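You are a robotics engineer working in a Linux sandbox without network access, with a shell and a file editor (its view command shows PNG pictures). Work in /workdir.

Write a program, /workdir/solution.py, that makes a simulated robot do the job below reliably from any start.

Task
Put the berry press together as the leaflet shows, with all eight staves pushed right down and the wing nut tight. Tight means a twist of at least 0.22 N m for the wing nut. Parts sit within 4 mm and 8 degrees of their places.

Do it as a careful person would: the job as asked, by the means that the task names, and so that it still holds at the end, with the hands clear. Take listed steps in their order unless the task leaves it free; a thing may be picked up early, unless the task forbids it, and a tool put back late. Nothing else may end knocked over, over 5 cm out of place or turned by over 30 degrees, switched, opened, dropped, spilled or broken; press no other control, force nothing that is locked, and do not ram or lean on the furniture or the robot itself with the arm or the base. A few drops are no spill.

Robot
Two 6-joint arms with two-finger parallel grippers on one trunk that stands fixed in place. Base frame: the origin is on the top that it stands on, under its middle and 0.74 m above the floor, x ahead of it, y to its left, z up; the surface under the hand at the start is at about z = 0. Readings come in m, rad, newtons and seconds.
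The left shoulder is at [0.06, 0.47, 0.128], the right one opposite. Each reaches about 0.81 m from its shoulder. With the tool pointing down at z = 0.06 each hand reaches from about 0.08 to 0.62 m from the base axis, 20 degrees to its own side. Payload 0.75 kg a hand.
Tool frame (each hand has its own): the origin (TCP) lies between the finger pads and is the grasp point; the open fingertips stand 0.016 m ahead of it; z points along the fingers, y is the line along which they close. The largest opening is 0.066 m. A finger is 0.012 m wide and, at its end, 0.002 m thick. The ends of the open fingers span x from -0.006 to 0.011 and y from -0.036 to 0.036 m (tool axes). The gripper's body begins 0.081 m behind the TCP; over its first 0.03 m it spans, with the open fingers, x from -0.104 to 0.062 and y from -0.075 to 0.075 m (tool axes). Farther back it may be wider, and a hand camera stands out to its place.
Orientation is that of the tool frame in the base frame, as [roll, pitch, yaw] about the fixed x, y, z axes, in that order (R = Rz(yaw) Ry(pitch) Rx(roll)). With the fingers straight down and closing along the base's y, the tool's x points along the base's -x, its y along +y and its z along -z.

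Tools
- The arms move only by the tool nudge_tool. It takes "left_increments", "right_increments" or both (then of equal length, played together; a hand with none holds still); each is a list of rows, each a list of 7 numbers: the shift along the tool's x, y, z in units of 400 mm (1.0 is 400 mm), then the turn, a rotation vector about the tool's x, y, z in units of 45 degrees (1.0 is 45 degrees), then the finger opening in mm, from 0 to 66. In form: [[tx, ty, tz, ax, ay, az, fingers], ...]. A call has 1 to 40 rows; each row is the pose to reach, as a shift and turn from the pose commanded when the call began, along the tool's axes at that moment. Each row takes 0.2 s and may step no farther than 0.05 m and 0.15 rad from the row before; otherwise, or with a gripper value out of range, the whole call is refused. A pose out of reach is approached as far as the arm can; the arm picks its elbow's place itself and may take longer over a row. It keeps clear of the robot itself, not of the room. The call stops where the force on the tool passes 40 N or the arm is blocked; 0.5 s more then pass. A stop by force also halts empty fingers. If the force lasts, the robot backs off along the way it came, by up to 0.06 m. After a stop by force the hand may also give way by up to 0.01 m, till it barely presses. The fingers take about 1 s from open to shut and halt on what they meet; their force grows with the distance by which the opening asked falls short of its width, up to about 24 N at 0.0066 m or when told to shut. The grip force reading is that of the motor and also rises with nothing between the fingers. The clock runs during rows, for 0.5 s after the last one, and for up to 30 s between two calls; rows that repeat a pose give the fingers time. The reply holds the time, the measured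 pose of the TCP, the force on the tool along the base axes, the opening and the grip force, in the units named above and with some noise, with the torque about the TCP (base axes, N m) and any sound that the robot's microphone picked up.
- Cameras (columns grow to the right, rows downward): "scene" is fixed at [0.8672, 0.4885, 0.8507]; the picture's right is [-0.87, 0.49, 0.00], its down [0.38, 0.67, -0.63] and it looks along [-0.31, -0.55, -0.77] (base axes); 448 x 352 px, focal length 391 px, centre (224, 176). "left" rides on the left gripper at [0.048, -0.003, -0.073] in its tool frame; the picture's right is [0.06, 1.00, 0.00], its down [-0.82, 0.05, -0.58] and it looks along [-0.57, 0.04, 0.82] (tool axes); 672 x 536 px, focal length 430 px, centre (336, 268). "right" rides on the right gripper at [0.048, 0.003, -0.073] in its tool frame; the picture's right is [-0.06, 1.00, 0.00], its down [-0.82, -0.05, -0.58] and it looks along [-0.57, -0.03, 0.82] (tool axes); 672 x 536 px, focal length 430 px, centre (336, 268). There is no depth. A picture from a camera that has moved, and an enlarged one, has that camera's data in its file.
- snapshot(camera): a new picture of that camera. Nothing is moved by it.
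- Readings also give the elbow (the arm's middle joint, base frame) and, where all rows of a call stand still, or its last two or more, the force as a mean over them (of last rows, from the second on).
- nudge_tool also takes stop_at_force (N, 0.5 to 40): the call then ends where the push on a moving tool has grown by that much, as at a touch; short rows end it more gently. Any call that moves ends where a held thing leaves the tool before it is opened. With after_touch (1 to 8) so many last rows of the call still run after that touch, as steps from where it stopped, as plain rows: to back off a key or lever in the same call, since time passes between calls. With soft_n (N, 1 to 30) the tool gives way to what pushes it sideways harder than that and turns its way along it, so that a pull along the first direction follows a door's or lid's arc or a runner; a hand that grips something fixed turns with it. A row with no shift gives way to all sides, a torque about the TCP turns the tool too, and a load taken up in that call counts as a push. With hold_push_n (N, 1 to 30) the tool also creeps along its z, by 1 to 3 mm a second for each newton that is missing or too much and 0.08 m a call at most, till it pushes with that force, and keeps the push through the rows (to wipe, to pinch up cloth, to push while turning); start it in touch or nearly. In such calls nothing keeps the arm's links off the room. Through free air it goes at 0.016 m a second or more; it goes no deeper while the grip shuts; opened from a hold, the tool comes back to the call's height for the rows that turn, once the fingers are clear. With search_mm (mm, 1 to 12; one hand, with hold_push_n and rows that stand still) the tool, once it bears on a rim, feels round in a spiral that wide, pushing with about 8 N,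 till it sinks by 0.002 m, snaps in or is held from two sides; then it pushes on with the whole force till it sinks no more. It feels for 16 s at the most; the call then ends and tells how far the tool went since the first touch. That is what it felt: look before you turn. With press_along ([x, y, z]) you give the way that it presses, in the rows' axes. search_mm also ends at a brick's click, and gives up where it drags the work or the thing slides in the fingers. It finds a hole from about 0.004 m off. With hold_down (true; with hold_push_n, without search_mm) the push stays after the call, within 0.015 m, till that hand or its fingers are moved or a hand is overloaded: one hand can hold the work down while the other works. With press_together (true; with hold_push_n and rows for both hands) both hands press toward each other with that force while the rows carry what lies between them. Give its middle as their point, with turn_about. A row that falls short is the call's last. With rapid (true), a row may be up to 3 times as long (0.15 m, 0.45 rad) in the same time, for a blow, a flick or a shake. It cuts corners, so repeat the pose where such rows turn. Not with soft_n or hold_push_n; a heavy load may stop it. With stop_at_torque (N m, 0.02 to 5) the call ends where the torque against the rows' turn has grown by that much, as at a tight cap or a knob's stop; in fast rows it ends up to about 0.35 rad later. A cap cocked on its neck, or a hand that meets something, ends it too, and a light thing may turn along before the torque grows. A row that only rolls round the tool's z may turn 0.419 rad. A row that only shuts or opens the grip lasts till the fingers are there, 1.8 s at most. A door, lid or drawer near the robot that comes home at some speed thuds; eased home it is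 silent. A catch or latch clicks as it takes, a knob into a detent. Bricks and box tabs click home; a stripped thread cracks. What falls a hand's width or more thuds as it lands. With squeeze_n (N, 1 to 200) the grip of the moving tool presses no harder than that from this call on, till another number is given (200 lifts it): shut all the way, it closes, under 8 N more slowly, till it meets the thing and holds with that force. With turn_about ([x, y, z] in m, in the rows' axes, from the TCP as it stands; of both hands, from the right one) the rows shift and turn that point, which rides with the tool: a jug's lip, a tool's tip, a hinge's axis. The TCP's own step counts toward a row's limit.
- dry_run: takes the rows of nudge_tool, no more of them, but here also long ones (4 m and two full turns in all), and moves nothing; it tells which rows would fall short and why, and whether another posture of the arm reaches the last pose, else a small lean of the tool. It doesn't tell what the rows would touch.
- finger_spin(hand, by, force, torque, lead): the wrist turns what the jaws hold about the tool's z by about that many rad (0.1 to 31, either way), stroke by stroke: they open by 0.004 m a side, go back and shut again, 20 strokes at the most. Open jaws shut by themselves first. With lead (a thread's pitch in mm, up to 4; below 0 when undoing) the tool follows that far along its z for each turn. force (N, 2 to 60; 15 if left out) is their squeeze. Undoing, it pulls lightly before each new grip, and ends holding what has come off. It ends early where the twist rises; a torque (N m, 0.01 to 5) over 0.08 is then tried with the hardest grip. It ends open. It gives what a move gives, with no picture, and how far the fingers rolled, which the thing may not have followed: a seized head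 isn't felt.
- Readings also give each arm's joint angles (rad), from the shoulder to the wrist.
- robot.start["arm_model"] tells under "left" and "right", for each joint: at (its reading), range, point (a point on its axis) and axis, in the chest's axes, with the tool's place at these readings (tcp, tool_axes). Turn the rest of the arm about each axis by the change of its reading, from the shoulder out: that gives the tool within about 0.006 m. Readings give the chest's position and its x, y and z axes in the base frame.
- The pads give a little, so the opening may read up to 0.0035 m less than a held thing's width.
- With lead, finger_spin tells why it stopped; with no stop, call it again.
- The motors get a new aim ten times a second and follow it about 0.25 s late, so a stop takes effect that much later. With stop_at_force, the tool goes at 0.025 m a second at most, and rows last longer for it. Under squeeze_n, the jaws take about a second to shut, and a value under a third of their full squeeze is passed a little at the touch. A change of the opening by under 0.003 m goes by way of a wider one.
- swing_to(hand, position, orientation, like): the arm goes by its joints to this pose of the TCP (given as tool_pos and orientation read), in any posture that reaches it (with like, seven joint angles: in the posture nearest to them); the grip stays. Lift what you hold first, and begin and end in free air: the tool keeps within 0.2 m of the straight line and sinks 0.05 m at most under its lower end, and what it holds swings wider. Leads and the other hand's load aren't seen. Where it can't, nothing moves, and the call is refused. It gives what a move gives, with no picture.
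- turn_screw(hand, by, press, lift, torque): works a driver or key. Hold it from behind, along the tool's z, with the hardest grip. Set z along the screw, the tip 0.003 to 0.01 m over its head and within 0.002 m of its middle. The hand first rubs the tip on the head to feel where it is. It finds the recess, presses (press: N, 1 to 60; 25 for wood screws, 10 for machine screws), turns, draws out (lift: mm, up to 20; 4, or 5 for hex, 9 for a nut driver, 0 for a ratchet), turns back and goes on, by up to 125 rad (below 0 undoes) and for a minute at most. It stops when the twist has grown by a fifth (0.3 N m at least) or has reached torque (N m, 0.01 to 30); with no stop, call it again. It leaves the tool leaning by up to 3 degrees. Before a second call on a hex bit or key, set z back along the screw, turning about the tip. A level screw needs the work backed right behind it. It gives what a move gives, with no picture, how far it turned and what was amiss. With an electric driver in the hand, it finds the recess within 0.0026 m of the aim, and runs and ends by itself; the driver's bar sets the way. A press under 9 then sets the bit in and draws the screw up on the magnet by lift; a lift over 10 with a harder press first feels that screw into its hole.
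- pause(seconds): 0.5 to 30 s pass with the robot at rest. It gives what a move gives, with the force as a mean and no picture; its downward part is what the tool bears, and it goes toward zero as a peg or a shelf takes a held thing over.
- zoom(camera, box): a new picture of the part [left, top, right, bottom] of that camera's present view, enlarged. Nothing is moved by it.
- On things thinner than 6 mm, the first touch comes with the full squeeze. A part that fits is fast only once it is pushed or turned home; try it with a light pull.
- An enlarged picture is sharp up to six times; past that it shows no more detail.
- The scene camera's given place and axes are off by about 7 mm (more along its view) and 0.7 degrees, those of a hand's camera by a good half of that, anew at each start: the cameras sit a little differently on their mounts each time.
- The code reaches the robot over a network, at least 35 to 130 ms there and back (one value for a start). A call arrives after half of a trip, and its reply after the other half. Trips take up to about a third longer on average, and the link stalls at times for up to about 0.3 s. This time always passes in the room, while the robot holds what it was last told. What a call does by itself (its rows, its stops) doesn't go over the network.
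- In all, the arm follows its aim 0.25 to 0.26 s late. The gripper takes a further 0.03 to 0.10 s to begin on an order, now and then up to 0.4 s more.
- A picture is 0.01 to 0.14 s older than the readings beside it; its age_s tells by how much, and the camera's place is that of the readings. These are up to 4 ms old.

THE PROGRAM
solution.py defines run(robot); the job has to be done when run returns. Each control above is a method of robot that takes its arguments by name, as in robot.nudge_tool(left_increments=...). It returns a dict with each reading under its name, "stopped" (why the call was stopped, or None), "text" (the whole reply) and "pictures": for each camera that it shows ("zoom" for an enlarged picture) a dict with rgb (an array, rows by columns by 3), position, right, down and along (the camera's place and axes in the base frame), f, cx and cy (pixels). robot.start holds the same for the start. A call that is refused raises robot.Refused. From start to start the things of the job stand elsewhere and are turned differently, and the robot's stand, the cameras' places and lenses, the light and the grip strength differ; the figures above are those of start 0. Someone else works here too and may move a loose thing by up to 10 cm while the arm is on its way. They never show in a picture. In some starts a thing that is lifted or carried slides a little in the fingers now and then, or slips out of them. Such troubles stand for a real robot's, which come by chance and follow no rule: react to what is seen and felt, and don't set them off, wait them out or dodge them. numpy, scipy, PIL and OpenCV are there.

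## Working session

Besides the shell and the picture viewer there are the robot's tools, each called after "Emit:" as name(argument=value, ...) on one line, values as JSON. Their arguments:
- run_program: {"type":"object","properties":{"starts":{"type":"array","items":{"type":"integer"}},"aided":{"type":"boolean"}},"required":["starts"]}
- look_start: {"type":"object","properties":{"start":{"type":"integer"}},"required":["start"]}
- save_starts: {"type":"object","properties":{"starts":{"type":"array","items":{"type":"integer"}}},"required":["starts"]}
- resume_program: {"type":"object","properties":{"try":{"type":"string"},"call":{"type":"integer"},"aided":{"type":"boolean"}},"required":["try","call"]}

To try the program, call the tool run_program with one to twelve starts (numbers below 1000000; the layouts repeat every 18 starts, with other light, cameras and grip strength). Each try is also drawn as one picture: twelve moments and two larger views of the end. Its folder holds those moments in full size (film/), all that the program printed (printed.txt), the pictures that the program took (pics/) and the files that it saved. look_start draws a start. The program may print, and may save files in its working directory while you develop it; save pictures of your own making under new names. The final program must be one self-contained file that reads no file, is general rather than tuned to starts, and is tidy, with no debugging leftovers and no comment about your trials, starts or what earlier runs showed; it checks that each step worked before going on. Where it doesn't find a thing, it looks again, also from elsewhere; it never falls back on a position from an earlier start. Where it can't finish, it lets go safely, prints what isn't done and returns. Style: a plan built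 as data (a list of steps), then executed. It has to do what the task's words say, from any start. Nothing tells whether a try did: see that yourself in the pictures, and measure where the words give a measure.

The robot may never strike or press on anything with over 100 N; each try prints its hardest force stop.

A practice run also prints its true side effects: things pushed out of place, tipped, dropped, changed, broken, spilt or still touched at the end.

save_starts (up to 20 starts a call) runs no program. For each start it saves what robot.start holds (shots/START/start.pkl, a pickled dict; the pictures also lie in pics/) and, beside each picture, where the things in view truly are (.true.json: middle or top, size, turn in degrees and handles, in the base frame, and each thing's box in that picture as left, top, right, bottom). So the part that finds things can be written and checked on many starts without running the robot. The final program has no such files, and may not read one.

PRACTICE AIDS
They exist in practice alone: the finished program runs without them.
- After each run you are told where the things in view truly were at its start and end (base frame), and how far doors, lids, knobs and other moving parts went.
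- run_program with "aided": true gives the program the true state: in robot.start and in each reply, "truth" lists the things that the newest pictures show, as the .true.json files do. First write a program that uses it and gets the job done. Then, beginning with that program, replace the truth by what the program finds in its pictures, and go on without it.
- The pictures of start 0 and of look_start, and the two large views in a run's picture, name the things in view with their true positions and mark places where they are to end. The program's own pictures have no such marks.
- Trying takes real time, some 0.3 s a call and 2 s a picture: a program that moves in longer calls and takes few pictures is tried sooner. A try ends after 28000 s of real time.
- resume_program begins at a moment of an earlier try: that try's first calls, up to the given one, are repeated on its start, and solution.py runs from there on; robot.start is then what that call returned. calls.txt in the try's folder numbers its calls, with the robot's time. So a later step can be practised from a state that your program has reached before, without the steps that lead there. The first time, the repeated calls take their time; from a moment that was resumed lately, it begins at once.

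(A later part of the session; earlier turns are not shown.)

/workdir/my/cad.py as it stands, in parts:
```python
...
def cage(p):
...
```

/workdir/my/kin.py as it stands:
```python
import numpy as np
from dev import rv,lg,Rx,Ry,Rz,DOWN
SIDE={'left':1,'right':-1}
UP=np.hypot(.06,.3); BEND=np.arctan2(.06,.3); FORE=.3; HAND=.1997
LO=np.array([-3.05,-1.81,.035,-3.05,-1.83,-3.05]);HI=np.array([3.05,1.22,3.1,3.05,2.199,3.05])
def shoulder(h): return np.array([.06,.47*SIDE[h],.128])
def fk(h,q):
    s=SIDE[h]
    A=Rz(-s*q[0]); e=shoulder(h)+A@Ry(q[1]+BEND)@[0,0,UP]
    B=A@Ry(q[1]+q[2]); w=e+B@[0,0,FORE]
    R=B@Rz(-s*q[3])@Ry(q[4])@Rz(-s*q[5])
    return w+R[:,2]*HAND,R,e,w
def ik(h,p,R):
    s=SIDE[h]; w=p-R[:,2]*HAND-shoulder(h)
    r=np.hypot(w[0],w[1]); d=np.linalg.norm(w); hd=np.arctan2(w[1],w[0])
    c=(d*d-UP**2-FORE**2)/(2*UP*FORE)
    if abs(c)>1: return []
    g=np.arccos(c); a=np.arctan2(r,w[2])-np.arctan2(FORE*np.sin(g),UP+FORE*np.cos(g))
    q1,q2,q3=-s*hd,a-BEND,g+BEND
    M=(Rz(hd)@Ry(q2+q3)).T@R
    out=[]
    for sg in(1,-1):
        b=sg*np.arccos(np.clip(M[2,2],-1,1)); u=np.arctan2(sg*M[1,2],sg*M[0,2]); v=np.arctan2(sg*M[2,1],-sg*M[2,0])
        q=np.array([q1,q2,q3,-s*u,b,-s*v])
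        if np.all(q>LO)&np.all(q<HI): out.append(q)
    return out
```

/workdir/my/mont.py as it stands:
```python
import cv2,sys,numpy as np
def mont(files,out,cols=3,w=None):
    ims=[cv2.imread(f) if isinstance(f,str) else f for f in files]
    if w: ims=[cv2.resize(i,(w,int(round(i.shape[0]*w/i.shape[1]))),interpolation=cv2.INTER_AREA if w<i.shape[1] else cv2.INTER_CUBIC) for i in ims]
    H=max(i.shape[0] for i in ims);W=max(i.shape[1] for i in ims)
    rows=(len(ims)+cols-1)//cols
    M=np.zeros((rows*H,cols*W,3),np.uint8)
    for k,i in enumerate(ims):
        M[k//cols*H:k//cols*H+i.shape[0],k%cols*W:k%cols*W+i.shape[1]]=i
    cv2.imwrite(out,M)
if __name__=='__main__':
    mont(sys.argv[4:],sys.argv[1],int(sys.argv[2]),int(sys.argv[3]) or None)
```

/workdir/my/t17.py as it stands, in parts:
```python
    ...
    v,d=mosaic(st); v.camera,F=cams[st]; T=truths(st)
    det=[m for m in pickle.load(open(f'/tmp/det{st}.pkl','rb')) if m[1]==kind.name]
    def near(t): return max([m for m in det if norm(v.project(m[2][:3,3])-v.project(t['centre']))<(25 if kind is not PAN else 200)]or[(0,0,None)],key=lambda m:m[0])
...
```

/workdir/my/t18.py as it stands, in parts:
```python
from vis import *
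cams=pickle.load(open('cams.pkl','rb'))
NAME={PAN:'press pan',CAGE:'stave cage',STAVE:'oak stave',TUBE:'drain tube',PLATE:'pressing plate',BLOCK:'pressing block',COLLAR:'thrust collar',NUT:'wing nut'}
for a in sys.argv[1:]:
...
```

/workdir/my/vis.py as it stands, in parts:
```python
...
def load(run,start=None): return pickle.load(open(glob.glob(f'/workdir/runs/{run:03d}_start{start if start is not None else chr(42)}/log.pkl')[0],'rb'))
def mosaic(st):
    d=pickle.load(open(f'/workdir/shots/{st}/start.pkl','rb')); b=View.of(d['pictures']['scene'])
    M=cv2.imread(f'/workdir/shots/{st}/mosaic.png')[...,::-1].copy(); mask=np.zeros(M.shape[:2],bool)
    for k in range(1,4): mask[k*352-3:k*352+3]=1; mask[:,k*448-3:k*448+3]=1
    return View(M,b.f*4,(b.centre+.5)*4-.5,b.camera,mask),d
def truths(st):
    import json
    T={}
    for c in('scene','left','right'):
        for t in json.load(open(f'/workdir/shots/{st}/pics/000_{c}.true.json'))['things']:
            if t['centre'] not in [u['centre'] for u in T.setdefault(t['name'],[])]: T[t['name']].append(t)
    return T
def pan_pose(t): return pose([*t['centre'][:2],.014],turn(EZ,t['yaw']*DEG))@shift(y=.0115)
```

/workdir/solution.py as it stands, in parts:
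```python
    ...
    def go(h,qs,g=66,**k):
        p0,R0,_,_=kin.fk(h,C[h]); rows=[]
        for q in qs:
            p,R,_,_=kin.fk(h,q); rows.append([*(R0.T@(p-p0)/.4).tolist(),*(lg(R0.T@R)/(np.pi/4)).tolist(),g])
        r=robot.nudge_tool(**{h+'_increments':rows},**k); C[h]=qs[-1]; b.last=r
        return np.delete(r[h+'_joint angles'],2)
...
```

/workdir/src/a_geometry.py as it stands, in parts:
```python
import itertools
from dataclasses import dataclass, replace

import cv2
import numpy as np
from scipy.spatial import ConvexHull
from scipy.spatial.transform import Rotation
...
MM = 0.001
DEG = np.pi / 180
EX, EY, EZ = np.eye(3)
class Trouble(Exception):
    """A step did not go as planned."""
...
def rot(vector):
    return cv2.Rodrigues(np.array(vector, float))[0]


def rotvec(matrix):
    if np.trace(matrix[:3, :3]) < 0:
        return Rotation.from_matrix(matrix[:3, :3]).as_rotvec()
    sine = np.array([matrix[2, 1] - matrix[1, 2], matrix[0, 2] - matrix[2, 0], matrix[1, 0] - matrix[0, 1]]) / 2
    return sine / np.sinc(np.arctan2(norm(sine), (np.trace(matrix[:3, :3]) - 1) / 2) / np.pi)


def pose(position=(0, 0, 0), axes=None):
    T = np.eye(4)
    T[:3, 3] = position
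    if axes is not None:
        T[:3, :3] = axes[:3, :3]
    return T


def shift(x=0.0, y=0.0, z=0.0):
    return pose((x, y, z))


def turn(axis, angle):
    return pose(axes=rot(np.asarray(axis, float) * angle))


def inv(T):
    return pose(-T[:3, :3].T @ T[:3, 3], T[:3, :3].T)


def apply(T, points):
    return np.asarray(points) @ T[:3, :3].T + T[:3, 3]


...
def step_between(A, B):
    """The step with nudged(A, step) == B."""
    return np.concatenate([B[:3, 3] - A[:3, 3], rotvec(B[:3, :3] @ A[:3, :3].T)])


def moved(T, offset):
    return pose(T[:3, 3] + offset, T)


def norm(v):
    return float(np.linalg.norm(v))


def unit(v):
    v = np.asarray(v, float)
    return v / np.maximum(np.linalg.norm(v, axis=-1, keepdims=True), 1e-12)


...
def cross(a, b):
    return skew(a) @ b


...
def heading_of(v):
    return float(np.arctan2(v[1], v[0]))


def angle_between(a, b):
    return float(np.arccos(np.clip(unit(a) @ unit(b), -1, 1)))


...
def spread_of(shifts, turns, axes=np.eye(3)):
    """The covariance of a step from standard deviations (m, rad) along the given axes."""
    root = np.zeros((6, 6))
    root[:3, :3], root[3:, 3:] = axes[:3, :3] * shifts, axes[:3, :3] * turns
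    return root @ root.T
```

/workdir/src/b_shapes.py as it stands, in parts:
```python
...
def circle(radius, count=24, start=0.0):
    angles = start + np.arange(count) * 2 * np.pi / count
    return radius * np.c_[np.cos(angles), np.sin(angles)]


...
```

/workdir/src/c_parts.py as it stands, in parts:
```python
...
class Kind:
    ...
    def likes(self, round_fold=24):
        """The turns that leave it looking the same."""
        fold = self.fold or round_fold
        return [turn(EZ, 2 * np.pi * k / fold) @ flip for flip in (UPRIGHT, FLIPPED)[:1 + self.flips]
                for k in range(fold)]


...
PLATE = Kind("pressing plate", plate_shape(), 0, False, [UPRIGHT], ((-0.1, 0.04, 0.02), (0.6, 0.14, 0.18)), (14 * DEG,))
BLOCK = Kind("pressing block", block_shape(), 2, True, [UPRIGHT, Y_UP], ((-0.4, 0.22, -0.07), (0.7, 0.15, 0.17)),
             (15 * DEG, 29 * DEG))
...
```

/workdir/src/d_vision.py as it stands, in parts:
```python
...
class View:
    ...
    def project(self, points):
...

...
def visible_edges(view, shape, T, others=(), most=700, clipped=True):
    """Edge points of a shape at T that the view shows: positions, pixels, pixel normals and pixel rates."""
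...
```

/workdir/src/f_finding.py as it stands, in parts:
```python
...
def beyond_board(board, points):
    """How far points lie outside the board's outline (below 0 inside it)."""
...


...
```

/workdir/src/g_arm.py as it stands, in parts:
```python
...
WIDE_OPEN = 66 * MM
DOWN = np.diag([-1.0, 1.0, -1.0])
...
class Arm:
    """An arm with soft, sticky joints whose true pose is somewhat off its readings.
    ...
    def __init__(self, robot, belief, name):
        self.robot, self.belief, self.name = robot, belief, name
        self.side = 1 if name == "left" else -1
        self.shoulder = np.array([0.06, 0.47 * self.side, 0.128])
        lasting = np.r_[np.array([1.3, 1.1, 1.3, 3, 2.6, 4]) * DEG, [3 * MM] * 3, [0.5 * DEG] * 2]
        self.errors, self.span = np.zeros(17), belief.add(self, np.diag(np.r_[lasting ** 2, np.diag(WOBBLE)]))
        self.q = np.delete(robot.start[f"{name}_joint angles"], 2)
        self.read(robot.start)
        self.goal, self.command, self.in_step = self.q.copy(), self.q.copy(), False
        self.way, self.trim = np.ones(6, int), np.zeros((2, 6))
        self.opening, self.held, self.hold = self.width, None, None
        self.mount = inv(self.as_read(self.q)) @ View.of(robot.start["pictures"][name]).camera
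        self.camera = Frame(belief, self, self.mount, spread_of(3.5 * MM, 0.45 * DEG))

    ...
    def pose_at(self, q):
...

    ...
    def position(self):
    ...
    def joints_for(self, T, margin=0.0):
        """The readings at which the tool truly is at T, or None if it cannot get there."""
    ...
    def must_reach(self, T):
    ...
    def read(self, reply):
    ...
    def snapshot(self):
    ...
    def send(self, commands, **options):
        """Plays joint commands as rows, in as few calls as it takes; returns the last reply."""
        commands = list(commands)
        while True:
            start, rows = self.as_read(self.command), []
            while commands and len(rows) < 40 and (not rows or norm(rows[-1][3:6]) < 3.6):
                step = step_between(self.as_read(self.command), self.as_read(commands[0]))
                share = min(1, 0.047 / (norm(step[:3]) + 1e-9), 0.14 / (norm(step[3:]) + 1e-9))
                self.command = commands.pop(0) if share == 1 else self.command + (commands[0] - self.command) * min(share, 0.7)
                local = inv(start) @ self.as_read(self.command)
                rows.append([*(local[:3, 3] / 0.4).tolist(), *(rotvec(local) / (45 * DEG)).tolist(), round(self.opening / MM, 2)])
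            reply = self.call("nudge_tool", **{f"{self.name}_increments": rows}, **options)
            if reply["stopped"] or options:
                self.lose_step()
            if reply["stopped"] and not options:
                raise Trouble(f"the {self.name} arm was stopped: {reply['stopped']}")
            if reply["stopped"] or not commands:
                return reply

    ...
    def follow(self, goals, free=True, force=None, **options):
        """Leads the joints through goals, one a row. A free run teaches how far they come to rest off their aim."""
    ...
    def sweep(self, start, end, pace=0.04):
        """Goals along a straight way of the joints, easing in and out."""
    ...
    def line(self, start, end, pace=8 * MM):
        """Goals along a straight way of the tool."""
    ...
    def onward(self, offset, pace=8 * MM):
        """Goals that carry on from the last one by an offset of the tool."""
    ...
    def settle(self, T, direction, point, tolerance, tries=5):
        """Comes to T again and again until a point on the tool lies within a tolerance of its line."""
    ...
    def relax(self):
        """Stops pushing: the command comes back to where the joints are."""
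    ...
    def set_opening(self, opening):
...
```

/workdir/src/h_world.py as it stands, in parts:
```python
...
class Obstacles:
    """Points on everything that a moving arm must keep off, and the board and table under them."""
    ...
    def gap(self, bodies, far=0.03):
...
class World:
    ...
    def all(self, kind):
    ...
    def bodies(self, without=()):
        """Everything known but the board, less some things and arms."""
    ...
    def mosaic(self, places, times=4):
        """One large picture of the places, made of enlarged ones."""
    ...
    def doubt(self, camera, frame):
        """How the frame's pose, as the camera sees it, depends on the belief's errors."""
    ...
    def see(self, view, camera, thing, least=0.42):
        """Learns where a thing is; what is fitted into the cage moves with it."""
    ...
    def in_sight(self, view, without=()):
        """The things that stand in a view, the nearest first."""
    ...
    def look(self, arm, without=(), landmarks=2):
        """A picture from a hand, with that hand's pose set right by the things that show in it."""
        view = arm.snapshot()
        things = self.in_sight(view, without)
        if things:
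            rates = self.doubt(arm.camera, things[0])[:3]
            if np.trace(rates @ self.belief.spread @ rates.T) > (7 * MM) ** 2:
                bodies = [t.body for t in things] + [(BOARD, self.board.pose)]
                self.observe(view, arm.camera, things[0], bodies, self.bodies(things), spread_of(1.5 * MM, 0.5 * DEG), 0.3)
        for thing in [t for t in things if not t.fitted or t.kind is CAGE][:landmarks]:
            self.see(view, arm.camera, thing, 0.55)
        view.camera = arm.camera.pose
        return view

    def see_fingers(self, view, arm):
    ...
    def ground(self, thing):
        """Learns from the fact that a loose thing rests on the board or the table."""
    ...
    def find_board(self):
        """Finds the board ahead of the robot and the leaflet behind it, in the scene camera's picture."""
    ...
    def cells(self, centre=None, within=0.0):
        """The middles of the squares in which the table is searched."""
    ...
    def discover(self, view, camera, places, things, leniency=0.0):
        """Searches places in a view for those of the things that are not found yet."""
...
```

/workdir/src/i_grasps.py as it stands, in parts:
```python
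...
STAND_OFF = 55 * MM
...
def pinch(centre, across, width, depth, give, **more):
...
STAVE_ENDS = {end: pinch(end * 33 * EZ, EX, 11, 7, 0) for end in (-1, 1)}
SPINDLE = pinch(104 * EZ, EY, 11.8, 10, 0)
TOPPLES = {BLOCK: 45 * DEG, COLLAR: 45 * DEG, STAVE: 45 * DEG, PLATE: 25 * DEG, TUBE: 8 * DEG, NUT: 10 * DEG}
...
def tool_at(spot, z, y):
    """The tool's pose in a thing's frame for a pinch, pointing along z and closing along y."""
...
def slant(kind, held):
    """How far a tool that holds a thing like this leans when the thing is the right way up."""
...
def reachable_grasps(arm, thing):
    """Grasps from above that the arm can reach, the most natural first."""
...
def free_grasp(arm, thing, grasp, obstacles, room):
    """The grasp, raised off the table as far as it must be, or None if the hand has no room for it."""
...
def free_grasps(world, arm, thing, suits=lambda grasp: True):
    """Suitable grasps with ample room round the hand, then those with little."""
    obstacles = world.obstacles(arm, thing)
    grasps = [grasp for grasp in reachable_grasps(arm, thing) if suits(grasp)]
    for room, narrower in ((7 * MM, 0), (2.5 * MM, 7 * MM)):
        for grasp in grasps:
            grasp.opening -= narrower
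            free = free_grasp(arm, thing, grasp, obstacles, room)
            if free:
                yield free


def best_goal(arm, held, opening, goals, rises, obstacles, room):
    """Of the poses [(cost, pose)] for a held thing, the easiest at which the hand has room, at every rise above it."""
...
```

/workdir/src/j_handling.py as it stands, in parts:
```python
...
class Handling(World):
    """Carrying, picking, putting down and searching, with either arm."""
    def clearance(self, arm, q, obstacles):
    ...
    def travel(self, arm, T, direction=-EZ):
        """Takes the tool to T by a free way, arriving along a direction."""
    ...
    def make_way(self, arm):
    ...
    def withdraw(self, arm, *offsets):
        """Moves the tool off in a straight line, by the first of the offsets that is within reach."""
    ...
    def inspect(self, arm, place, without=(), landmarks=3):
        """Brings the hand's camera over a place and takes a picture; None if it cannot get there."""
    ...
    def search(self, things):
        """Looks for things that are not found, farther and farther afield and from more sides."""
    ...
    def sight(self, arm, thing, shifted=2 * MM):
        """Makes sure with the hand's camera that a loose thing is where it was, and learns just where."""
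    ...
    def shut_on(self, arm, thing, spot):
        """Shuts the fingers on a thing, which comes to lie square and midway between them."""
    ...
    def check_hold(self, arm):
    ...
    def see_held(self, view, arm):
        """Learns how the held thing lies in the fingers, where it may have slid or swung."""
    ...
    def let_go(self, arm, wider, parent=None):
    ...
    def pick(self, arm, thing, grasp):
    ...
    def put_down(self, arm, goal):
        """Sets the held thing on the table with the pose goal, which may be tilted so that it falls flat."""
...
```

```bash
cd /workdir; cat > src/k_assembly.py <<'EOF'


# ---------------------------------------------------------------- putting the press together

WORKING_REACH = 0.475
MOST_SLANT = {CAGE: 4 * DEG, TUBE: 4 * DEG, NUT: 4 * DEG, PLATE: 31 * DEG, BLOCK: 31 * DEG, COLLAR: 31 * DEG}


@dataclass(eq=False)
class Seat:
    """Where a part belongs: a pose in the frame of the pan or the cage."""
    kind: Kind
    base: Kind
    local: np.ndarray
    entry: float              # how high above its seat it meets the mouth that it has to go into or over
    play: float               # how far off the middle it may then be
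    thing: Thing = None


def on_spindle(kind, bottom, play, yaw=0.0):
    return Seat(kind, PAN, shift(z=bottom + kind.height(UPRIGHT)) @ turn(EZ, yaw), SPINDLE_TOP - bottom, play)


def in_slot(number):
    return Seat(STAVE, CAGE, turn(EZ, number * np.pi / 4) @ shift(SLOT_RADIUS, 0, 10 * MM), 60 * MM, 0.8 * MM)


def to_segment(points, a, b):
    """How far points lie from the way from a to b, seen from above."""
    points, way = (points - a)[..., :2], (b - a)[:2]
    return np.linalg.norm(points - np.clip(points @ way / (way @ way + 1e-9), 0, 1)[..., None] * way, axis=-1)


class Assembly(Handling):
    def __init__(self, robot):
        super().__init__(robot)
        self.pan, self.cage = self.all(PAN)[0], self.all(CAGE)[0]
        self.helper, self.builder = self.arms
        self.site = self.meeting = None

    def loose(self, kind=None):
        return [t for t in self.things if not t.fitted and t is not self.pan and kind in (None, t.kind)]

    def survey(self):
        """Finds the parts, and learns how each hand truly stands."""
        self.find_board()
        for arm in self.arms:
            self.rest(arm)
        self.discover(self.mosaic(self.cells()), self.scene, self.cells(), self.things)
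        staves = [t.position for t in self.all(STAVE) if t.found]
        if not staves or not self.pan.found:
            self.search([self.pan, self.all(STAVE)[0]])
            staves = [t.position for t in self.all(STAVE) if t.found]
        self.helper, self.builder = sorted(self.arms, key=lambda arm: norm(arm.shoulder - np.mean(staves, 0)))
        for arm, place in ((self.helper, np.mean(staves, 0)), (self.builder, self.pan.position + 0.1 * self.builder.side * EY)):
            view = self.inspect(arm, place * [1, 1, 0], landmarks=5)
            if view:
                self.discover(view, arm.camera, self.cells(place, 0.2), self.things)
            self.rest(arm)
        self.search(self.things)

    # ---- room to work

    def hinders(self, points, middle, site):
        """Whether a thing with these points would be in the way of the pan, or of the hand beside the press."""
        way = to_segment(points, self.pan.position, site)
        met = (way < np.where(points[:, 2] > 33 * MM, 0.11, 0.085)) & (way < to_segment(points, *[self.pan.position] * 2) - 2 * MM)
        return met.any() or norm((middle - site)[:2]) < 0.165

    def choose_site(self):
        """A place on the board where the builder reaches all round the press, and what must make way for it."""
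        options = []
        for x, y in itertools.product(np.arange(-0.09, 0.091, 0.015), np.arange(-0.33, 0.331, 0.015)):
            site = apply(self.board.pose, [x, y, BOARD_TOP])
            if 0.36 < norm((site - self.builder.shoulder)[:2]) < WORKING_REACH:
                blockers = [t for t in self.loose() if self.hinders(apply(t.pose, t.shape.corners), t.position, site)]
                options.append((norm(site - self.pan.position) + 0.15 * len(blockers), site, blockers))
        if not options:
            raise Trouble("no part of the board is near enough to work on")
        return min(options, key=lambda option: option[0])[1:]

    def free_spots(self, thing, taker):
        """Level places with room round them, where an arm can take a thing from straight above."""
        radius = np.linalg.norm(thing.shape.corners[:, :2], axis=1).max() if thing.kind is not STAVE else thing.shape.radius
        spots = apply(self.board.pose, [[x, y, 0] for x in np.arange(-0.39, 0.15, 0.015) for y in np.arange(-0.52, 0.53, 0.015)])
        reach = np.linalg.norm((spots - taker.shoulder)[:, :2], axis=1)
        outside = beyond_board(self.board.pose, spots)
        level = np.abs(outside) > min(radius, 0.065) + 8 * MM
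        on_table = np.abs(apply(inv(self.board.pose), spots)[:, 1]) + min(radius, 0.065) < 0.55
        spots = spots[(reach > 0.24 + radius) & (reach < 0.565) & level & on_table]
        others = self.obstacles(thing, *self.arms).points
        room = KDTree(others[:, :2]).query(spots[:, :2])[0] - radius
        tall = KDTree(others[others[:, 2] > 0.08, :2]).query(spots[:, :2])[0]
        ring = np.c_[circle(radius + 8 * MM, 12), np.full(12, 0.05)]
        options = [(norm(p - thing.position) + 0.5 * norm(p - self.site) + 4 * max(0, 0.06 - gap) + 3 * max(0, 0.13 - high),
                    p + EZ * self.level(p)) for p, gap, high in zip(spots, room, tall)
                   if gap > 25 * MM and not self.hinders(p + ring, p, self.site)]
        options.sort(key=lambda option: option[0])
        picked = []
        for cost, p in options:
            if all(norm(p - other) > 25 * MM for _, other in picked):
                picked.append((cost, p))
        return picked[:20]

    def table_goals(self, thing, held, spots):
        """Poses in which a thing held like this can be let go at the spots, level or sure to fall level."""
        rests = [thing.kind.rests[0] @ flip for flip in (UPRIGHT, FLIPPED, turn(EZ, np.pi))[:1 + 2 * thing.kind.flips]]
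        rest = min(rests, key=lambda R: (R @ held)[2, 2])
        z = (rest @ held)[:3, 2]
        tip = np.clip(angle_between(z, -EZ) - 45 * DEG, 0, TOPPLES.get(thing.kind, 0))
        if angle_between(z, -EZ) - tip > 53 * DEG:
            return []
        ways = [turn(EZ, yaw) @ turn(unit(cross(z, -EZ)), tip) @ rest for yaw in np.arange(24) * 15 * DEG]
        return [(3 * cost, pose(p + EZ * (thing.kind.height(way) + 3 * MM), way)) for cost, p in spots for way in ways]

    def set_aside(self, arm, taker):
        """Puts what an arm holds on the table, for the taker."""
        thing = arm.held
        goals = self.table_goals(thing, inv(thing.local), self.free_spots(thing, taker))
        goal = best_goal(arm, inv(thing.local), arm.hold.width + 14 * MM, goals, (0, 0.04), self.obstacles(thing, *self.arms), 5 * MM)
        if goal is None:
            raise Trouble(f"there is no place to put the {thing.kind.name} down")
        self.put_down(arm, goal)

    def relay_plan(self, thing, taker):
        spots, obstacles = self.free_spots(thing, taker), self.obstacles(thing, *self.arms)
        for arm in sorted(self.arms, key=lambda arm: norm(arm.shoulder - thing.position)):
            for grasp in itertools.islice(free_grasps(self, arm, thing, lambda g: self.table_goals(thing, g.held, spots[:1])), 40):
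                goals = self.table_goals(thing, grasp.held, spots)
                if best_goal(arm, grasp.held, grasp.pinch.width + 14 * MM, goals, (0, 0.045), obstacles, 10 * MM) is not None:
                    return arm, grasp
        raise Trouble(f"neither hand can get at the {thing.kind.name}")

    def relay(self, thing, taker):
        """Moves a thing to where the taker gets it from straight above, the right way up and out of the way."""
        arm, grasp = self.relay_plan(thing, taker)
        self.make_way(arm)
        self.pick(arm, thing, grasp)
        self.set_aside(arm, taker)

    def spindle_grasp(self, place, roll):
        """The most upright pose in which the builder can hold the spindle of a pan that stands at a place."""
        arm = self.builder
        for pitch in np.arange(20, 80, 2) * DEG:
            axes = turn(EZ, heading_of(place - arm.shoulder)) @ turn(EY, -pitch) @ pose(axes=DOWN) @ turn(EZ, roll)
            T = shift(*place) @ tool_at(SPINDLE, axes[:3, 2], axes[:3, 1])
            if arm.joints_for(T, 0.05) is not None:
                return T
        raise Trouble("the pan is out of reach")

    def bring_pan(self):
        """Clears the way, and slides the pan by its spindle to where the builder can work on it."""
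        arm = self.builder
        self.search(self.things)
        self.site, blockers = self.choose_site()
        for thing in blockers:
            self.relay(thing, arm)
        self.make_way(arm)
        arm.opening = 45 * MM
        T = self.spindle_grasp(self.pan.position, 0)
        self.travel(arm, T @ shift(z=-STAND_OFF), T[:3, 2])
        self.sight(arm, self.pan)
        T = self.spindle_grasp(self.pan.position, 0)
        arm.follow(arm.line(arm.pose_at(arm.goal), T) + [arm.must_reach(T)])
        arm.set_opening(0)
        if arm.width < 6 * MM:
            raise Trouble("the fingers missed the spindle")
        grip, lead = apply(inv(arm.pose), self.pan.position + SPINDLE.centre), np.zeros(3)
        place = self.pan.position.copy()
        for _ in range(4):
            way = np.linspace(place, self.site + lead, 3 + int(norm(self.site - place) / (8 * MM)))[1:]
            goals = [arm.must_reach(self.spindle_grasp(p, 0)) for p in way]
            arm.follow(goals + goals[-1:], free=False)
            short = (self.site - apply(arm.pose, grip)) * [1, 1, 0]
            place, lead = self.site + lead, lead + 0.8 * short
            if norm(short) < 10 * MM:
                break
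        arm.relax()
        stands = pose([*apply(arm.pose, grip)[:2], BOARD_TOP], self.pan.pose)
        arm.set_opening(45 * MM)
        self.withdraw(arm, -0.07 * arm.pose[:3, 2])
        self.pan.put(stands, spread_of(np.array([4, 4, 0.3]) * MM, np.array([0.3, 0.3, 15]) * DEG))
        self.pan.found = False
        self.search([self.pan])

    def pan_is_near(self):
        if self.pan.found and norm((self.pan.position - self.builder.shoulder)[:2]) < WORKING_REACH + 0.015:
            self.site = self.pan.position.copy()
            return True
        return False

    # ---- getting a part into the builder's hand

    def base_of(self, seat):
        return self.all(seat.base)[0]

    def seat_plan(self, seat, thing, held, width):
        """The best of the seat's equal poses for a thing held like this, and how far above it the hand must let go."""
        base, obstacles = self.base_of(seat).pose, self.obstacles(thing, *self.arms)
        top = SPINDLE_TOP - PAN_FLOOR + 5 * MM if seat.kind is CAGE else seat.entry
        for drop in (0, 4 * MM, 8 * MM, 12 * MM)[:4 if seat.kind in (TUBE, CAGE) else 1]:
            goals = [(0, moved(base @ seat.local @ like, drop * EZ)) for like in seat.kind.likes()]
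            goals = [(cost, goal) for cost, goal in goals if (goal @ held)[2, 2] < -0.7]
            goal = best_goal(self.builder, held, width + 7 * MM, goals, (0, top + 25 * MM - drop), obstacles, 1.2 * MM)
            if goal is not None:
                return inv(base) @ moved(goal, -drop * EZ), drop
        return None

    def direct_grasp(self, seat, thing):
        upright = free_grasps(self, self.builder, thing, lambda g: slant(thing.kind, g.held) < MOST_SLANT[thing.kind])
        return next((g for g in itertools.islice(upright, 30) if self.seat_plan(seat, thing, g.held, g.pinch.width)), None)

    def fetch(self, seat):
        """Gets a part for the seat into the builder's hand, by way of the table if it must."""
        self.search(self.loose(seat.kind))
        thing = min(self.loose(seat.kind), key=lambda t: norm(t.position - self.builder.shoulder))
        for _ in range(3):
            grasp = self.direct_grasp(seat, thing)
            if grasp:
                self.make_way(self.builder)
                return self.pick(self.builder, thing, grasp)
            self.relay(thing, self.builder)
        raise Trouble(f"the {thing.kind.name} cannot be taken the right way")

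    def meeting_poses(self, held, taken):
        """Poses for a stave between the hands, its free end towards the builder: the last one used, then others."""
        across = -self.builder.side
        for x, y, z in itertools.product(np.arange(0.38, 0.59, 0.04), (-0.04, 0, 0.04, 0.08), (0.12, 0.16, 0.2)):
            for heading, tilt in itertools.product(np.array([45, 65, 85]) * DEG, np.array([40, 50]) * DEG):
                along = np.array([np.cos(heading) * np.sin(tilt), across * np.sin(heading) * np.sin(tilt), -np.cos(tilt)])
                level = unit(cross(along, EZ))
                side = unit(cross(held[:3, 2], taken[:3, 2]))
                axes = np.c_[along, level, cross(along, level)] @ np.array([taken[:3, 2], side, cross(taken[:3, 2], side)])
                for roll in (0, 0.35, -0.35):
                    for flip in (0, np.pi):
                        T = pose([x, across * y, z], rot(along * (roll + flip)) @ axes)
                        if (T @ held)[2, 2] < -0.4:
                            yield T

    def meeting_plan(self, stave, held):
        """Where the helper can hold a stave out, and the builder's pose on its free end."""
        end = -int(np.sign(apply(held, FINGER_TIP * EZ)[2]))
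        takes = [tool_at(STAVE_ENDS[end], -end * EZ, sign * EX) for sign in (1, -1)]
        options = []
        for T in self.meeting_poses(held, takes[0]):
            given = self.helper.joints_for(T @ held, 0.15)
            for taken in takes if given is not None else ():
                joints = [given] + [self.builder.joints_for(T @ taken @ shift(z=-back), 0.15) for back in (0, STAND_OFF)]
                if all(q is not None for q in joints):
                    strain = sum(0.4 * abs(q[3]) + 3 * max(0, 0.55 - q[4]) + 0.1 * abs(q[5]) + 3 * max(0, 0.8 - q[2]) for q in joints)
                    familiar = 0 if self.meeting is None else 5 * norm(T[:3, 3] - self.meeting)
                    options.append((strain + 5 * T[2, 3] + familiar, T, taken, joints))
        room = self.obstacles(stave, *self.arms)
        for _, T, taken, joints in sorted(options, key=lambda option: option[0])[:80]:
            giver, *takers = [arm.bodies(q, 40 * MM) for arm, q in zip((self.helper, self.builder, self.builder), joints)]
            if all(min(room.gap(bodies), room.height(bodies)) > 22 * MM for bodies in (giver, *takers)):
                if Obstacles(giver, room.board).gap(takers[0]) > 14 * MM:
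                    return T, taken, STAVE_ENDS[end]
        return None

    def fetch_stave(self):
        """The helper picks a stave up and holds it out, and the builder takes it by its end."""
        giver, taker = self.helper, self.builder
        if not giver.held:
            if not any(t.found for t in self.loose(STAVE)):
                self.search(self.loose(STAVE)[:1])
            stave = min((t for t in self.loose(STAVE) if t.found), key=lambda t: norm(t.position - giver.shoulder))
            grasps = free_grasps(self, giver, stave, lambda g: g.held[2, 0] * g.pinch.centre[2] < 0)
            grasp = next((g for g in itertools.islice(grasps, 6) if self.meeting_plan(stave, g.held)), None)
            if grasp is None:
                self.relay(stave, giver)
                raise Trouble("a stave had to be moved first")
            self.pick(giver, stave, grasp)
        stave = giver.held
        plan = self.meeting_plan(stave, inv(stave.local))
        if plan is None:
            self.set_aside(giver, giver)
            raise Trouble("the stave cannot be handed over as it is held")
        T, taken, spot = plan
        self.meeting = T[:3, 3]
        self.travel(giver, T @ inv(stave.local))
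        self.see_held(self.look(giver, landmarks=0), giver)
        taker.opening = 30 * MM
        self.travel(taker, stave.pose @ taken @ shift(z=-STAND_OFF), (stave.pose @ taken)[:3, 2])
        if not self.see(taker.snapshot(), taker.camera, stave):
            raise Trouble("the builder does not see the stave that is held out")
        T = stave.pose @ taken
        near = T @ shift(z=-0.45 * STAND_OFF)
        taker.follow(taker.line(taker.pose_at(taker.goal), near, 12 * MM) + taker.line(near, T, 6 * MM) + [taker.must_reach(T)])
        self.shut_on(taker, stave, spot)
        giver.held = None
        giver.set_opening(46 * MM)
        self.withdraw(giver, -0.06 * giver.pose[:3, 2])

    # ---- fitting a part

    def see_press(self, view, camera):
        """Learns where the press stands; False if it is not where it was."""
        return sum(self.see(view, camera, thing) for thing in (self.pan, self.cage) if thing is self.pan or thing.fitted) > 0

    def line_up(self, seat, local, rise):
        """Brings the held part to hover straight above its seat."""
        arm, thing, base = self.builder, self.builder.held, self.base_of(seat)
        for _ in range(4):
            view = arm.snapshot()
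            if not self.see_press(view, arm.camera):
                raise Trouble("the press is not where it was")
            self.see_held(view, arm)
            T = moved(base.pose @ local @ inv(thing.local), rise * EZ)
            foot = apply(inv(arm.pose), thing.position - EZ * thing.kind.height(UPRIGHT))
            miss = arm.miss(T, foot, EZ)
            arm.settle(T, -EZ, foot, seat.play)
            if miss < 2 * seat.play:
                return

    def lower(self, distance, pace):
        """Carries on downward; returns how far the hand fell short."""
        arm = self.builder
        height, goals = arm.position[2], arm.onward(-distance * EZ, pace)
        arm.follow(goals + goals[-1:], free=False)
        self.check_hold(arm)
        return arm.position[2] - height + distance

    def rise_of(self, seat, thing):
        return thing.position[2] - (self.base_of(seat).pose @ seat.local)[2, 3]

    def enter(self, seat, local):
        """Gets the held part into its mouth, lining it up anew whenever it catches."""
        arm, thing = self.builder, self.builder.held
        for _ in range(4):
            self.line_up(seat, local, seat.entry + 6 * MM)
            self.lower(self.rise_of(seat, thing) - seat.entry + 10 * MM, 3 * MM)
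            if self.rise_of(seat, thing) < seat.entry - 4 * MM:
                return
            self.withdraw(arm, 22 * MM * EZ)
        raise Trouble(f"the {thing.kind.name} does not go in")

    def fit_part(self, seat):
        arm = self.builder
        if not arm.held:
            self.fetch_stave() if seat.kind is STAVE else self.fetch(seat)
        thing, base = arm.held, self.base_of(seat)
        plan = self.seat_plan(seat, thing, inv(thing.local), arm.hold.width)
        if plan is None:
            self.set_aside(arm, self.helper if seat.kind is STAVE else arm)
            raise Trouble(f"the {thing.kind.name} cannot be fitted as it is held")
        local, drop = plan

        def above(rise):
            return moved(base.pose @ local @ inv(thing.local), rise * EZ)

        if seat.kind is CAGE:
            self.travel(arm, above(SPINDLE_TOP - PAN_FLOOR + 12 * MM))
            arm.follow(arm.line(arm.pose_at(arm.goal), above(seat.entry + 20 * MM), 15 * MM))
        else:
            self.travel(arm, above(seat.entry + 13 * MM))
        self.enter(seat, local)
        if seat.kind is NUT:
            return self.screw_down(seat)
        self.lower(self.rise_of(seat, thing) - drop + 3 * MM, 7 * MM)
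        seat.thing = thing
        self.let_go(arm, 7 * MM, base)
        thing.put(base.pose @ local, spread_of(np.array([1.2, 1.2, 3]) * MM, np.array([1.5, 1.5, 3]) * DEG), base)
        thing.fitted = True
        self.withdraw(arm, EZ * max(0.045, SPINDLE_TOP + 0.045 - arm.position[2] if seat.kind is not STAVE else 0))

    def misfit(self, seat):
        """How far a fitted part lies from its seat, as a distance and an angle."""
        local = inv(seat.local) @ seat.thing.local
        angle = min(norm(rotvec(local @ like)) for like in seat.kind.likes(120))
        return norm(local[:3, 3]), angle

    def is_seated(self, seat):
        if seat.thing is None:
            return False
        arm, thing = self.builder, seat.thing
        view = arm.snapshot()
        self.see_press(view, arm.camera)
        seen = self.see(view, arm.camera, thing)
        distance, angle = self.misfit(seat)
        print(seat.kind.name, seen, (inv(seat.local) @ seat.thing.local)[:3, 3] / MM, angle / DEG)
        return True

    def screw_down(self, seat):
        raise SystemExit
EOF
cat > src/l_plan.py <<'EOF'


# ---------------------------------------------------------------- the plan

@dataclass
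class Step:
    name: str
    do: Callable
    worked: Callable
    arguments: tuple = ()


def make_plan():
    seats = [("the cage", Seat(CAGE, PAN, shift(z=PAN_FLOOR + 30 * MM), 10 * MM, 1 * MM))]
    seats += [(f"stave {number + 1}", in_slot(number)) for number in range(8)]
    seats += [("the drain tube", on_spindle(TUBE, PAN_FLOOR, 0.8 * MM)),
              ("the pressing plate", on_spindle(PLATE, PAN_FLOOR + 50 * MM, 0.7 * MM)),
              ("the lower block", on_spindle(BLOCK, PAN_FLOOR + 84 * MM, 0.5 * MM)),
              ("the upper block", on_spindle(BLOCK, PAN_FLOOR + 100 * MM, 0.5 * MM, np.pi / 2)),
              ("the thrust collar", on_spindle(COLLAR, PAN_FLOOR + 116 * MM, 0.7 * MM)),
              ("the wing nut", on_spindle(NUT, PAN_FLOOR + 126 * MM, 0.4 * MM))]
    return [Step("find the parts", Assembly.survey, lambda job: all(thing.found for thing in job.things)),
            Step("bring the pan within reach", Assembly.bring_pan, Assembly.pan_is_near),
            *[Step(f"fit {name}", Assembly.fit_part, Assembly.is_seated, (seat,)) for name, seat in seats]]


def carry_out(job, step, tries=4):
    for _ in range(tries):
        try:
            step.do(job, *step.arguments)
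            if step.worked(job, *step.arguments):
                return True
        except Trouble as trouble:
            print(f"{step.name}: {trouble}")
    return False


def run(robot):
    job, plan = Assembly(robot), make_plan()
    for step in plan:
        if not carry_out(job, step):
            return
EOF
python3 - <<'EOF'
p='/workdir/src/a_geometry.py'; s=open(p).read()
s=s.replace("import itertools\n","import itertools\nfrom collections.abc import Callable\n").replace("from scipy.spatial import ConvexHull","from scipy.spatial import ConvexHull, KDTree")
open(p,'w').write(s)
p='/workdir/src/i_grasps.py'; s=open(p).read()
s=s.replace("obstacles = world.obstacles(arm, thing)","obstacles = world.obstacles(thing, *world.arms)")
open(p,'w').write(s)
p='/workdir/src/h_world.py'; s=open(p).read()
s=s.replace('''        view = arm.snapshot()
        things = self.in_sight(view, without)
''','''        view = arm.snapshot()
        if not arm.fingers_seen:
            arm.fingers_seen = self.see_fingers(view, arm) > 0
        things = self.in_sight(view, without)
''')
open(p,'w').write(s)
p='/workdir/src/g_arm.py'; s=open(p).read()
s=s.replace("self.opening, self.held, self.hold = self.width, None, None","self.opening, self.held, self.hold, self.fingers_seen = min(self.width, WIDE_OPEN), None, None, False")
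open(p,'w').write(s)
EOF
cat > my/tail.py <<'EOF'


# ======== development harness (not part of the final program)
import copyreg, json, os, pickle, sys, time, traceback, types
np.set_printoptions(precision=2, suppress=True, linewidth=200)
_G = globals()
_S = dict(calls=0, n=0, log=None, robot=None, t=0, truth=None, step='')
def _L(*a): print('[%d %.0f]' % (_S['calls'], _S['t']), *a, file=_S['log'], flush=True)
class _Robot:
    def __init__(s, r): s.r, s.start, s.Refused = r, r.start, r.Refused
    def __getattr__(s, name):
        def f(**k):
            r = getattr(s.r, name)(**k); _S['calls'] += 1; _S['t'] = r.get('t', _S['t'])
            if r.get('truth') and r.get('pictures'): _S['truth'] = r['truth']
            opts = {a: b for a, b in k.items() if 'increments' not in a and name != 'swing_to'}
            if r.get('stopped') or (opts and name not in ('zoom', 'snapshot')): _L(name, opts, '|', r.get('stopped'), '|', [l for l in r['text'].split('\n') if not l.startswith(('left_', 'right_', 'chest', 't:'))])
            elif 'sound' in r.get('text', '') or 'heard' in r.get('text', ''): _L('SOUND', [l for l in r['text'].split('\n') if 'sound' in l or 'heard' in l])
            return r
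        return f
class _P(pickle.Pickler):
    def persistent_id(s, o):
        if isinstance(o, _Robot): return ('robot',)
        if isinstance(o, (Kind, Shape)):
            for n, v in _G.items():
                if v is o: return ('g', n)
                if isinstance(v, Kind) and v.shape is o: return ('shape', n)
        if isinstance(o, type) and _G.get(o.__name__) is o: return ('g', o.__name__)
class _U(pickle.Unpickler):
    def persistent_load(s, p): return _S['robot'] if p[0] == 'robot' else _G[p[1]] if p[0] == 'g' else _G[p[1]].shape
def _name(w, f):
    return f.kind.name.split()[-1] if isinstance(f, Thing) else 'board' if f is w.board else f.name if isinstance(f, Arm) else 'cam'
_observe = World.observe
def _obs(w, view, camera, frame, bodies, others, *a, **k):
    view.camera = camera.pose; rel0 = inv(camera.pose) @ frame.pose; P0 = frame.pose; cam0 = camera.pose
    H = w.doubt(camera, frame); sd = np.sqrt(np.diag(H @ w.belief.spread @ H.T)); got = []
    _fit = _G['fit']
    def spy(*a, **k): got.append(_fit(*a, **k)); return got[-1]
    _G['fit'] = spy
    try: r = _observe(w, view, camera, frame, bodies, others, *a, **k)
    finally: _G['fit'] = _fit
    m = got[0]; _S['n'] += 1; cam = 'scene' if camera is w.scene else camera.parent.name
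    _L('  see#%d %s>%s%s %s %.2f n%d' % (_S['n'], cam, _name(w, frame), '+%d' % (len(bodies) - 1) if len(bodies) > 1 else '', 'ok' if r else 'FAIL', m.score, m.count), (m.step[:3] / MM).round(1), (m.step[3:] / DEG).round(1), 'sd', (sd[:3] / MM).round(1))
    o = P0[:3, 3]; M = pose(o + m.step[:3], rot(m.step[3:])) @ pose(-o); placed = [(s, M @ T) for s, T in bodies]
    px = np.vstack([visible_edges(view, s, T, [*others, *placed[:i], *placed[i + 1:]])[1] for i, (s, T) in enumerate(placed)] + [view.project([o])])
    im = np.ascontiguousarray(view.rgb[..., ::-1]); a0 = np.zeros(2, int)
    if view.width > 700:
        a0 = np.clip(px.min(0) - 60, 0, None).astype(int); b0 = (px.max(0) + 60).astype(int); im = im[a0[1]:b0[1], a0[0]:b0[0]]
    if im.size:
        im = cv2.resize(im, None, fx=2, fy=2, interpolation=cv2.INTER_CUBIC)
        for p in px - a0: cv2.circle(im, tuple(np.clip(np.round(((p + .5) * 2 - .5) * 16), -1e6, 1e6).astype(int).tolist()), 13, (0, 255, 0) if r else (0, 0, 255), -1, cv2.LINE_AA, 4)
        cv2.imwrite('see%d.jpg' % _S['n'], im, [1, 70])
    return r
World.observe = _obs
_follow = Arm.follow
def _fol(a, goals, *x, **k):
    r = _follow(a, goals, *x, **k)
    e = step_between(a.pose_at(goals[-1]), a.pose)
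    _L('  %s %d rows at' % (a.name[0], len(goals)), (a.position / MM).round(0), 'err', (e[:3] / MM).round(1), '%.1f°' % (norm(e[3:]) / DEG), 'dq', ((a.q - goals[-1]) * 1e3).round(0), 'w%.1f' % (a.width / MM))
    return r
Arm.follow = _fol
_call = Arm.call
def _cal(a, *x, **k):
    r = _call(a, *x, **k)
    with open('wrench.txt', 'a') as f: print(a.side, int(a.in_step), *a.q, *a.command, *a.wrench, file=f)
    return r
Arm.call = _cal
def _trace(cls, names):
    for n in names:
        def wrapper(f, n):
            def g(s, *a, **k):
                _L(n, *[x.name if isinstance(x, Arm) else x.kind.name if hasattr(x, 'kind') else '' for x in a])
                return f(s, *a, **k)
            return g
        if hasattr(cls, n): setattr(cls, n, wrapper(getattr(cls, n), n))
_trace(Assembly, 'pick put_down relay search inspect shut_on let_go line_up enter is_seated fetch_stave recover'.split())
def run(robot):
    _S['robot'] = rb = _Robot(robot); _S['log'] = open('log.txt', 'w'); t0 = time.time()
    conf = json.load(open('/workdir/my/conf.json')); plan = make_plan(); first = 0
    if robot.start['t'] > 0.5:
        job, first, seats, _S['calls'] = _U(open(conf['resume'], 'rb')).load()
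        for s, old in zip(plan, seats):
            if s.arguments: s.arguments[0].__dict__.update({k: v for k, v in old[0].__dict__.items() if k in ('thing', 'tight')})
    else: job = Assembly(rb)
    _G['_job'] = job
    def save(k, tag=''): _P(open('ck%d%s.pkl' % (k, tag), 'wb')).dump((job, k, [s.arguments for s in plan], _S['calls']))
    _print = print
    def pr(*a, **k):
        if 'file' not in k: _L('PRINT', *a)
        _print(*a, **k)
    _G['print'] = pr
    try:
        for k in range(first, min(len(plan), conf.get('until', 99))):
            if k in conf.get('skip', []): continue
            _L('==== step', k, plan[k].name); save(k); _S['save'] = lambda tag, k=k: (save(k, tag), _L('saved', k, tag))
            if not carry_out(job, plan[k]): print('GAVE UP at', plan[k].name); break
        else: _L('==== end'); save(k + 1)
    except BaseException: print(traceback.format_exc()[-900:])
    for a in job.arms: _L(a.name, 'offsets', a.errors[:6] / DEG, a.errors[6:9] / MM, a.errors[9:11] / DEG, 'mount', step_between(a.mount, a.camera.local)[:3] / MM, 'trim', a.trim.ravel() * 1e3)
    print('calls', _S['calls'], 'sim %.0f s real %.0f s cpu %.0f s' % (_S['t'], time.time() - t0, time.process_time()))
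EOF
cat > my/build.sh <<'EOF'
#!/bin/bash
cd /workdir; cat src/*.py > solution.py
if [ "$1" != final ]; then cat my/tail.py >> solution.py; echo "$1" > my/conf.json; fi
OMP_NUM_THREADS=1 python3 -c "exec(open('solution.py').read())"
EOF
chmod +x my/build.sh; my/build.sh '{"until":3}'
```

```text
(no output)
```

```bash
cd /workdir/my; export OMP_NUM_THREADS=1 OPENBLAS_NUM_THREADS=1; cat > mock.py <<'EOF'
from vis import *
import traceback
cams=pickle.load(open('cams.pkl','rb'))
NAME={PAN:'press pan',CAGE:'stave cage',STAVE:'oak stave',TUBE:'drain tube',PLATE:'pressing plate',BLOCK:'pressing block',COLLAR:'thrust collar',NUT:'wing nut'}
class Mock:
    class Refused(Exception): pass
    def __init__(s,d): s.start=d; s.calls=0; s.rows=0
def mcall(a,control,**k):
    a.robot.calls+=1; rows=k.get(a.name+'_increments',[]); a.robot.rows+=len(rows)
    a.q=a.goal.copy(); a.width=a.opening if a.opening>0 else (a.hold.width if a.held else a.expect)
    return dict(stopped=None)
Arm.call=mcall
Arm.snapshot=lambda a:None
World.look=lambda *a,**k:None
World.see=lambda *a,**k:1.0
def msearch(w,things):
    for t in things: t.found=True
Handling.search=msearch
_so=Handling.shut_on
def so(w,arm,thing,spot): arm.expect=spot.width; return _so(w,arm,thing,spot)
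Handling.shut_on=so
Assembly.is_seated=lambda *a:True
def sd(w,seat): seat.thing=w.builder.held; w.let_go(w.builder,7*MM,w.pan)
Assembly.screw_down=sd
LOG=[]
_pick=Handling.pick
def pk(w,arm,thing,g):
    if thing.kind is not STAVE or g.cost>.3: LOG.append('%s:%s(t%.0f s%.0f)'%(arm.name[0].upper(),thing.kind.name.split()[-1],angle_between((thing.pose@g.tool)[:3,2],-EZ)/DEG,slant(thing.kind,g.held)/DEG))
    return _pick(w,arm,thing,g)
Handling.pick=pk
_pd=Handling.put_down
def pd(w,arm,goal): LOG.append('->%.2f,%.2f'%tuple(goal[:2,3])); return _pd(w,arm,goal)
Handling.put_down=pd
def make(st):
    d=pickle.load(open(f'/workdir/shots/{st}/start.pkl','rb')); job=Assembly(Mock(d)); F=cams[st][1]; T=truths(st)
    job.find_board(); b=job.board.pose; board=pose([*apply(F,[.0557,-.2465,0])[:2],0],F)
    job.leaflet=board@inv(b)@job.leaflet; job.board.put(board,np.zeros((6,6)))
    LOG.append('board err %s'%(step_between(board,b)[[0,1,5]]*[1e3,1e3,57]).round(1))
    det=pickle.load(open(f'/tmp/det{st}.pkl','rb'))
    for kind in KIT:
        for thing,t in zip(job.all(kind),T[NAME[kind]]):
            c=np.array(t['centre'])
            if kind is PAN: P=pan_pose(t)
            elif kind is STAVE: P=pose([*c[:2],.0195],board@X_UP)
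            else:
                m=[m for m in det if m[1]==kind.name and norm(m[2][:3,3]-c)<.025]
                R=max(m,key=lambda m:m[0])[2] if m else np.eye(4) if kind is not PLATE else turn(EX,.26)
                P=pose(c-R[:3,:3]@kind.shape.middle,R)
            thing.put(P,spread_of(1*MM,2*DEG)); thing.found=thing.seen=True; job.ground(thing)
    for a in job.arms: a.expect=.0118
    return job
if __name__=='__main__':
  for st in map(int,sys.argv[1:]):
    LOG.clear(); t0=time.time(); job=make(st)
    try:
        for a in job.arms: job.rest(a)
        for step in make_plan()[1:]:
            step.do(job,*step.arguments)
            if not step.arguments: job.pan_is_near(); LOG.append('SITE %s'%job.site[:2].round(2))
        LOG.append('OK')
    except Trouble as e: LOG.append('FAIL %s: %s %s'%(step.name,e,[f.name for f in traceback.extract_tb(e.__traceback__)][1:]))
    print(st,'%.0fs %d calls %d rows'%(time.time()-t0,job.robot.calls,job.robot.rows),' '.join(LOG),flush=True)
EOF
python3 mock.py 0 1
```

```text
0 26s 149 calls 1413 rows board err [-17.4  -0.2  -0.6] R:tube(t30 s60) ->0.52,-0.33 SITE [ 0.43 -0.18] R:cage(t11 s0) FAIL fit stave 8: the right arm finds no free way ['fit_part', 'fetch_stave', 'travel', 'route']
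1 4s 4 calls 39 rows board err [ 14.9 -18.6  -0. ] FAIL bring the pan within reach: neither hand can get at the cage ['bring_pan', 'relay', 'relay_plan']
```

```bash
cd /workdir/my; export OMP_NUM_THREADS=1 OPENBLAS_NUM_THREADS=1; cat > t19.py <<'EOF'
from mock import *
job=make(1)
for a in job.arms: job.rest(a)
job.site,bl=job.choose_site(); print(job.site,[(t.kind.name,t.position) for t in bl],job.pan.position)
c=job.cage; sp=job.free_spots(c,job.builder); print(sp[:3],len(sp))
gs=reachable_grasps(job.builder,c); print(len(gs))
ob=job.obstacles(c,*job.arms)
for g in gs[:5]:
    T=c.pose@g.tool; q=job.builder.joints_for(T); own=apply(c.pose,c.shape.skin)
    print(g.cost,ob.gap(job.builder.bodies(q,g.opening)),[s.distance(at,own) for s,at in job.builder.bodies(q,g.opening)[:3]],free_grasp(job.builder,c,g,ob,.007) is not None, len(job.table_goals(c,g.held,sp)))
job=make(0)
for a in job.arms: job.rest(a)
try:
    for step in make_plan()[1:]: step.do(job,*step.arguments)
except Trouble as e:
    tb=e.__traceback__
    while tb.tb_next: tb=tb.tb_next
    L=tb.tb_frame.f_locals; print(L['ends'],L['arm'].q,L['goal'],job.meeting)
    for q in L['arm'].sweep(L['arm'].q,L['goal'],.02): print(round(job.clearance(L['arm'],q,L['obstacles'])*1e3),L['is_free'](q),end='; ')
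EOF
python3 t19.py
```

```text
[ 0.4307 -0.1785  0.014 ] [('cage', array([ 0.457, -0.168,  0.044]))] [0.4845 0.     0.014 ]
[] 0
131
0.038830418885751186 0.03 [np.float64(0.00865653414999997), np.float64(0.008756157850000027), 0.05] True 0
0.044011465218947325 0.03 [np.float64(0.00875615785), np.float64(0.008656534149999989), 0.05] True 0
0.044767879983310256 0.03 [np.float64(0.008656534150000013), np.float64(0.008756157849999979), 0.05] True 0
0.05449946000721584 0.03 [np.float64(0.008756157849999857), np.float64(0.008656534150000032), 0.05] True 0
0.05685307796508204 0.024691181563270135 [np.float64(0.00875615785), np.float64(0.008656534149999987), 0.05] True 0
[(np.float64(0.013301427999999952), array([[-0.0349,  0.9994,  0.    ,  0.4815],
       [ 0.9994,  0.0349,  0.    , -0.1847],
       [ 0.    ,  0.    , -1.    ,  0.165 ],
       [ 0.    ,  0.    ,  0.    ,  1.    ]])), (0.03, array([[-0.8571,  0.2402,  0.4557,  0.449 ],
       [ 0.4556,  0.7663,  0.453 , -0.0078],
       [-0.2404,  0.5959, -0.7662,  0.2041],
       [ 0.    ,  0.    ,  0.    ,  1.    ]]))] [ 0.595   0.5557  0.97   -0.      1.6158  2.1309] [ 0.895   0.4199  1.2187 -0.0997  0.8107  1.3425] [0.5  0.04 0.12]
13 True; 14 False; 16 False; 17 False; 21 False; 30 True; 30 True; 27 True; 30 True; 30 True; 30 True; 30 True; 
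```

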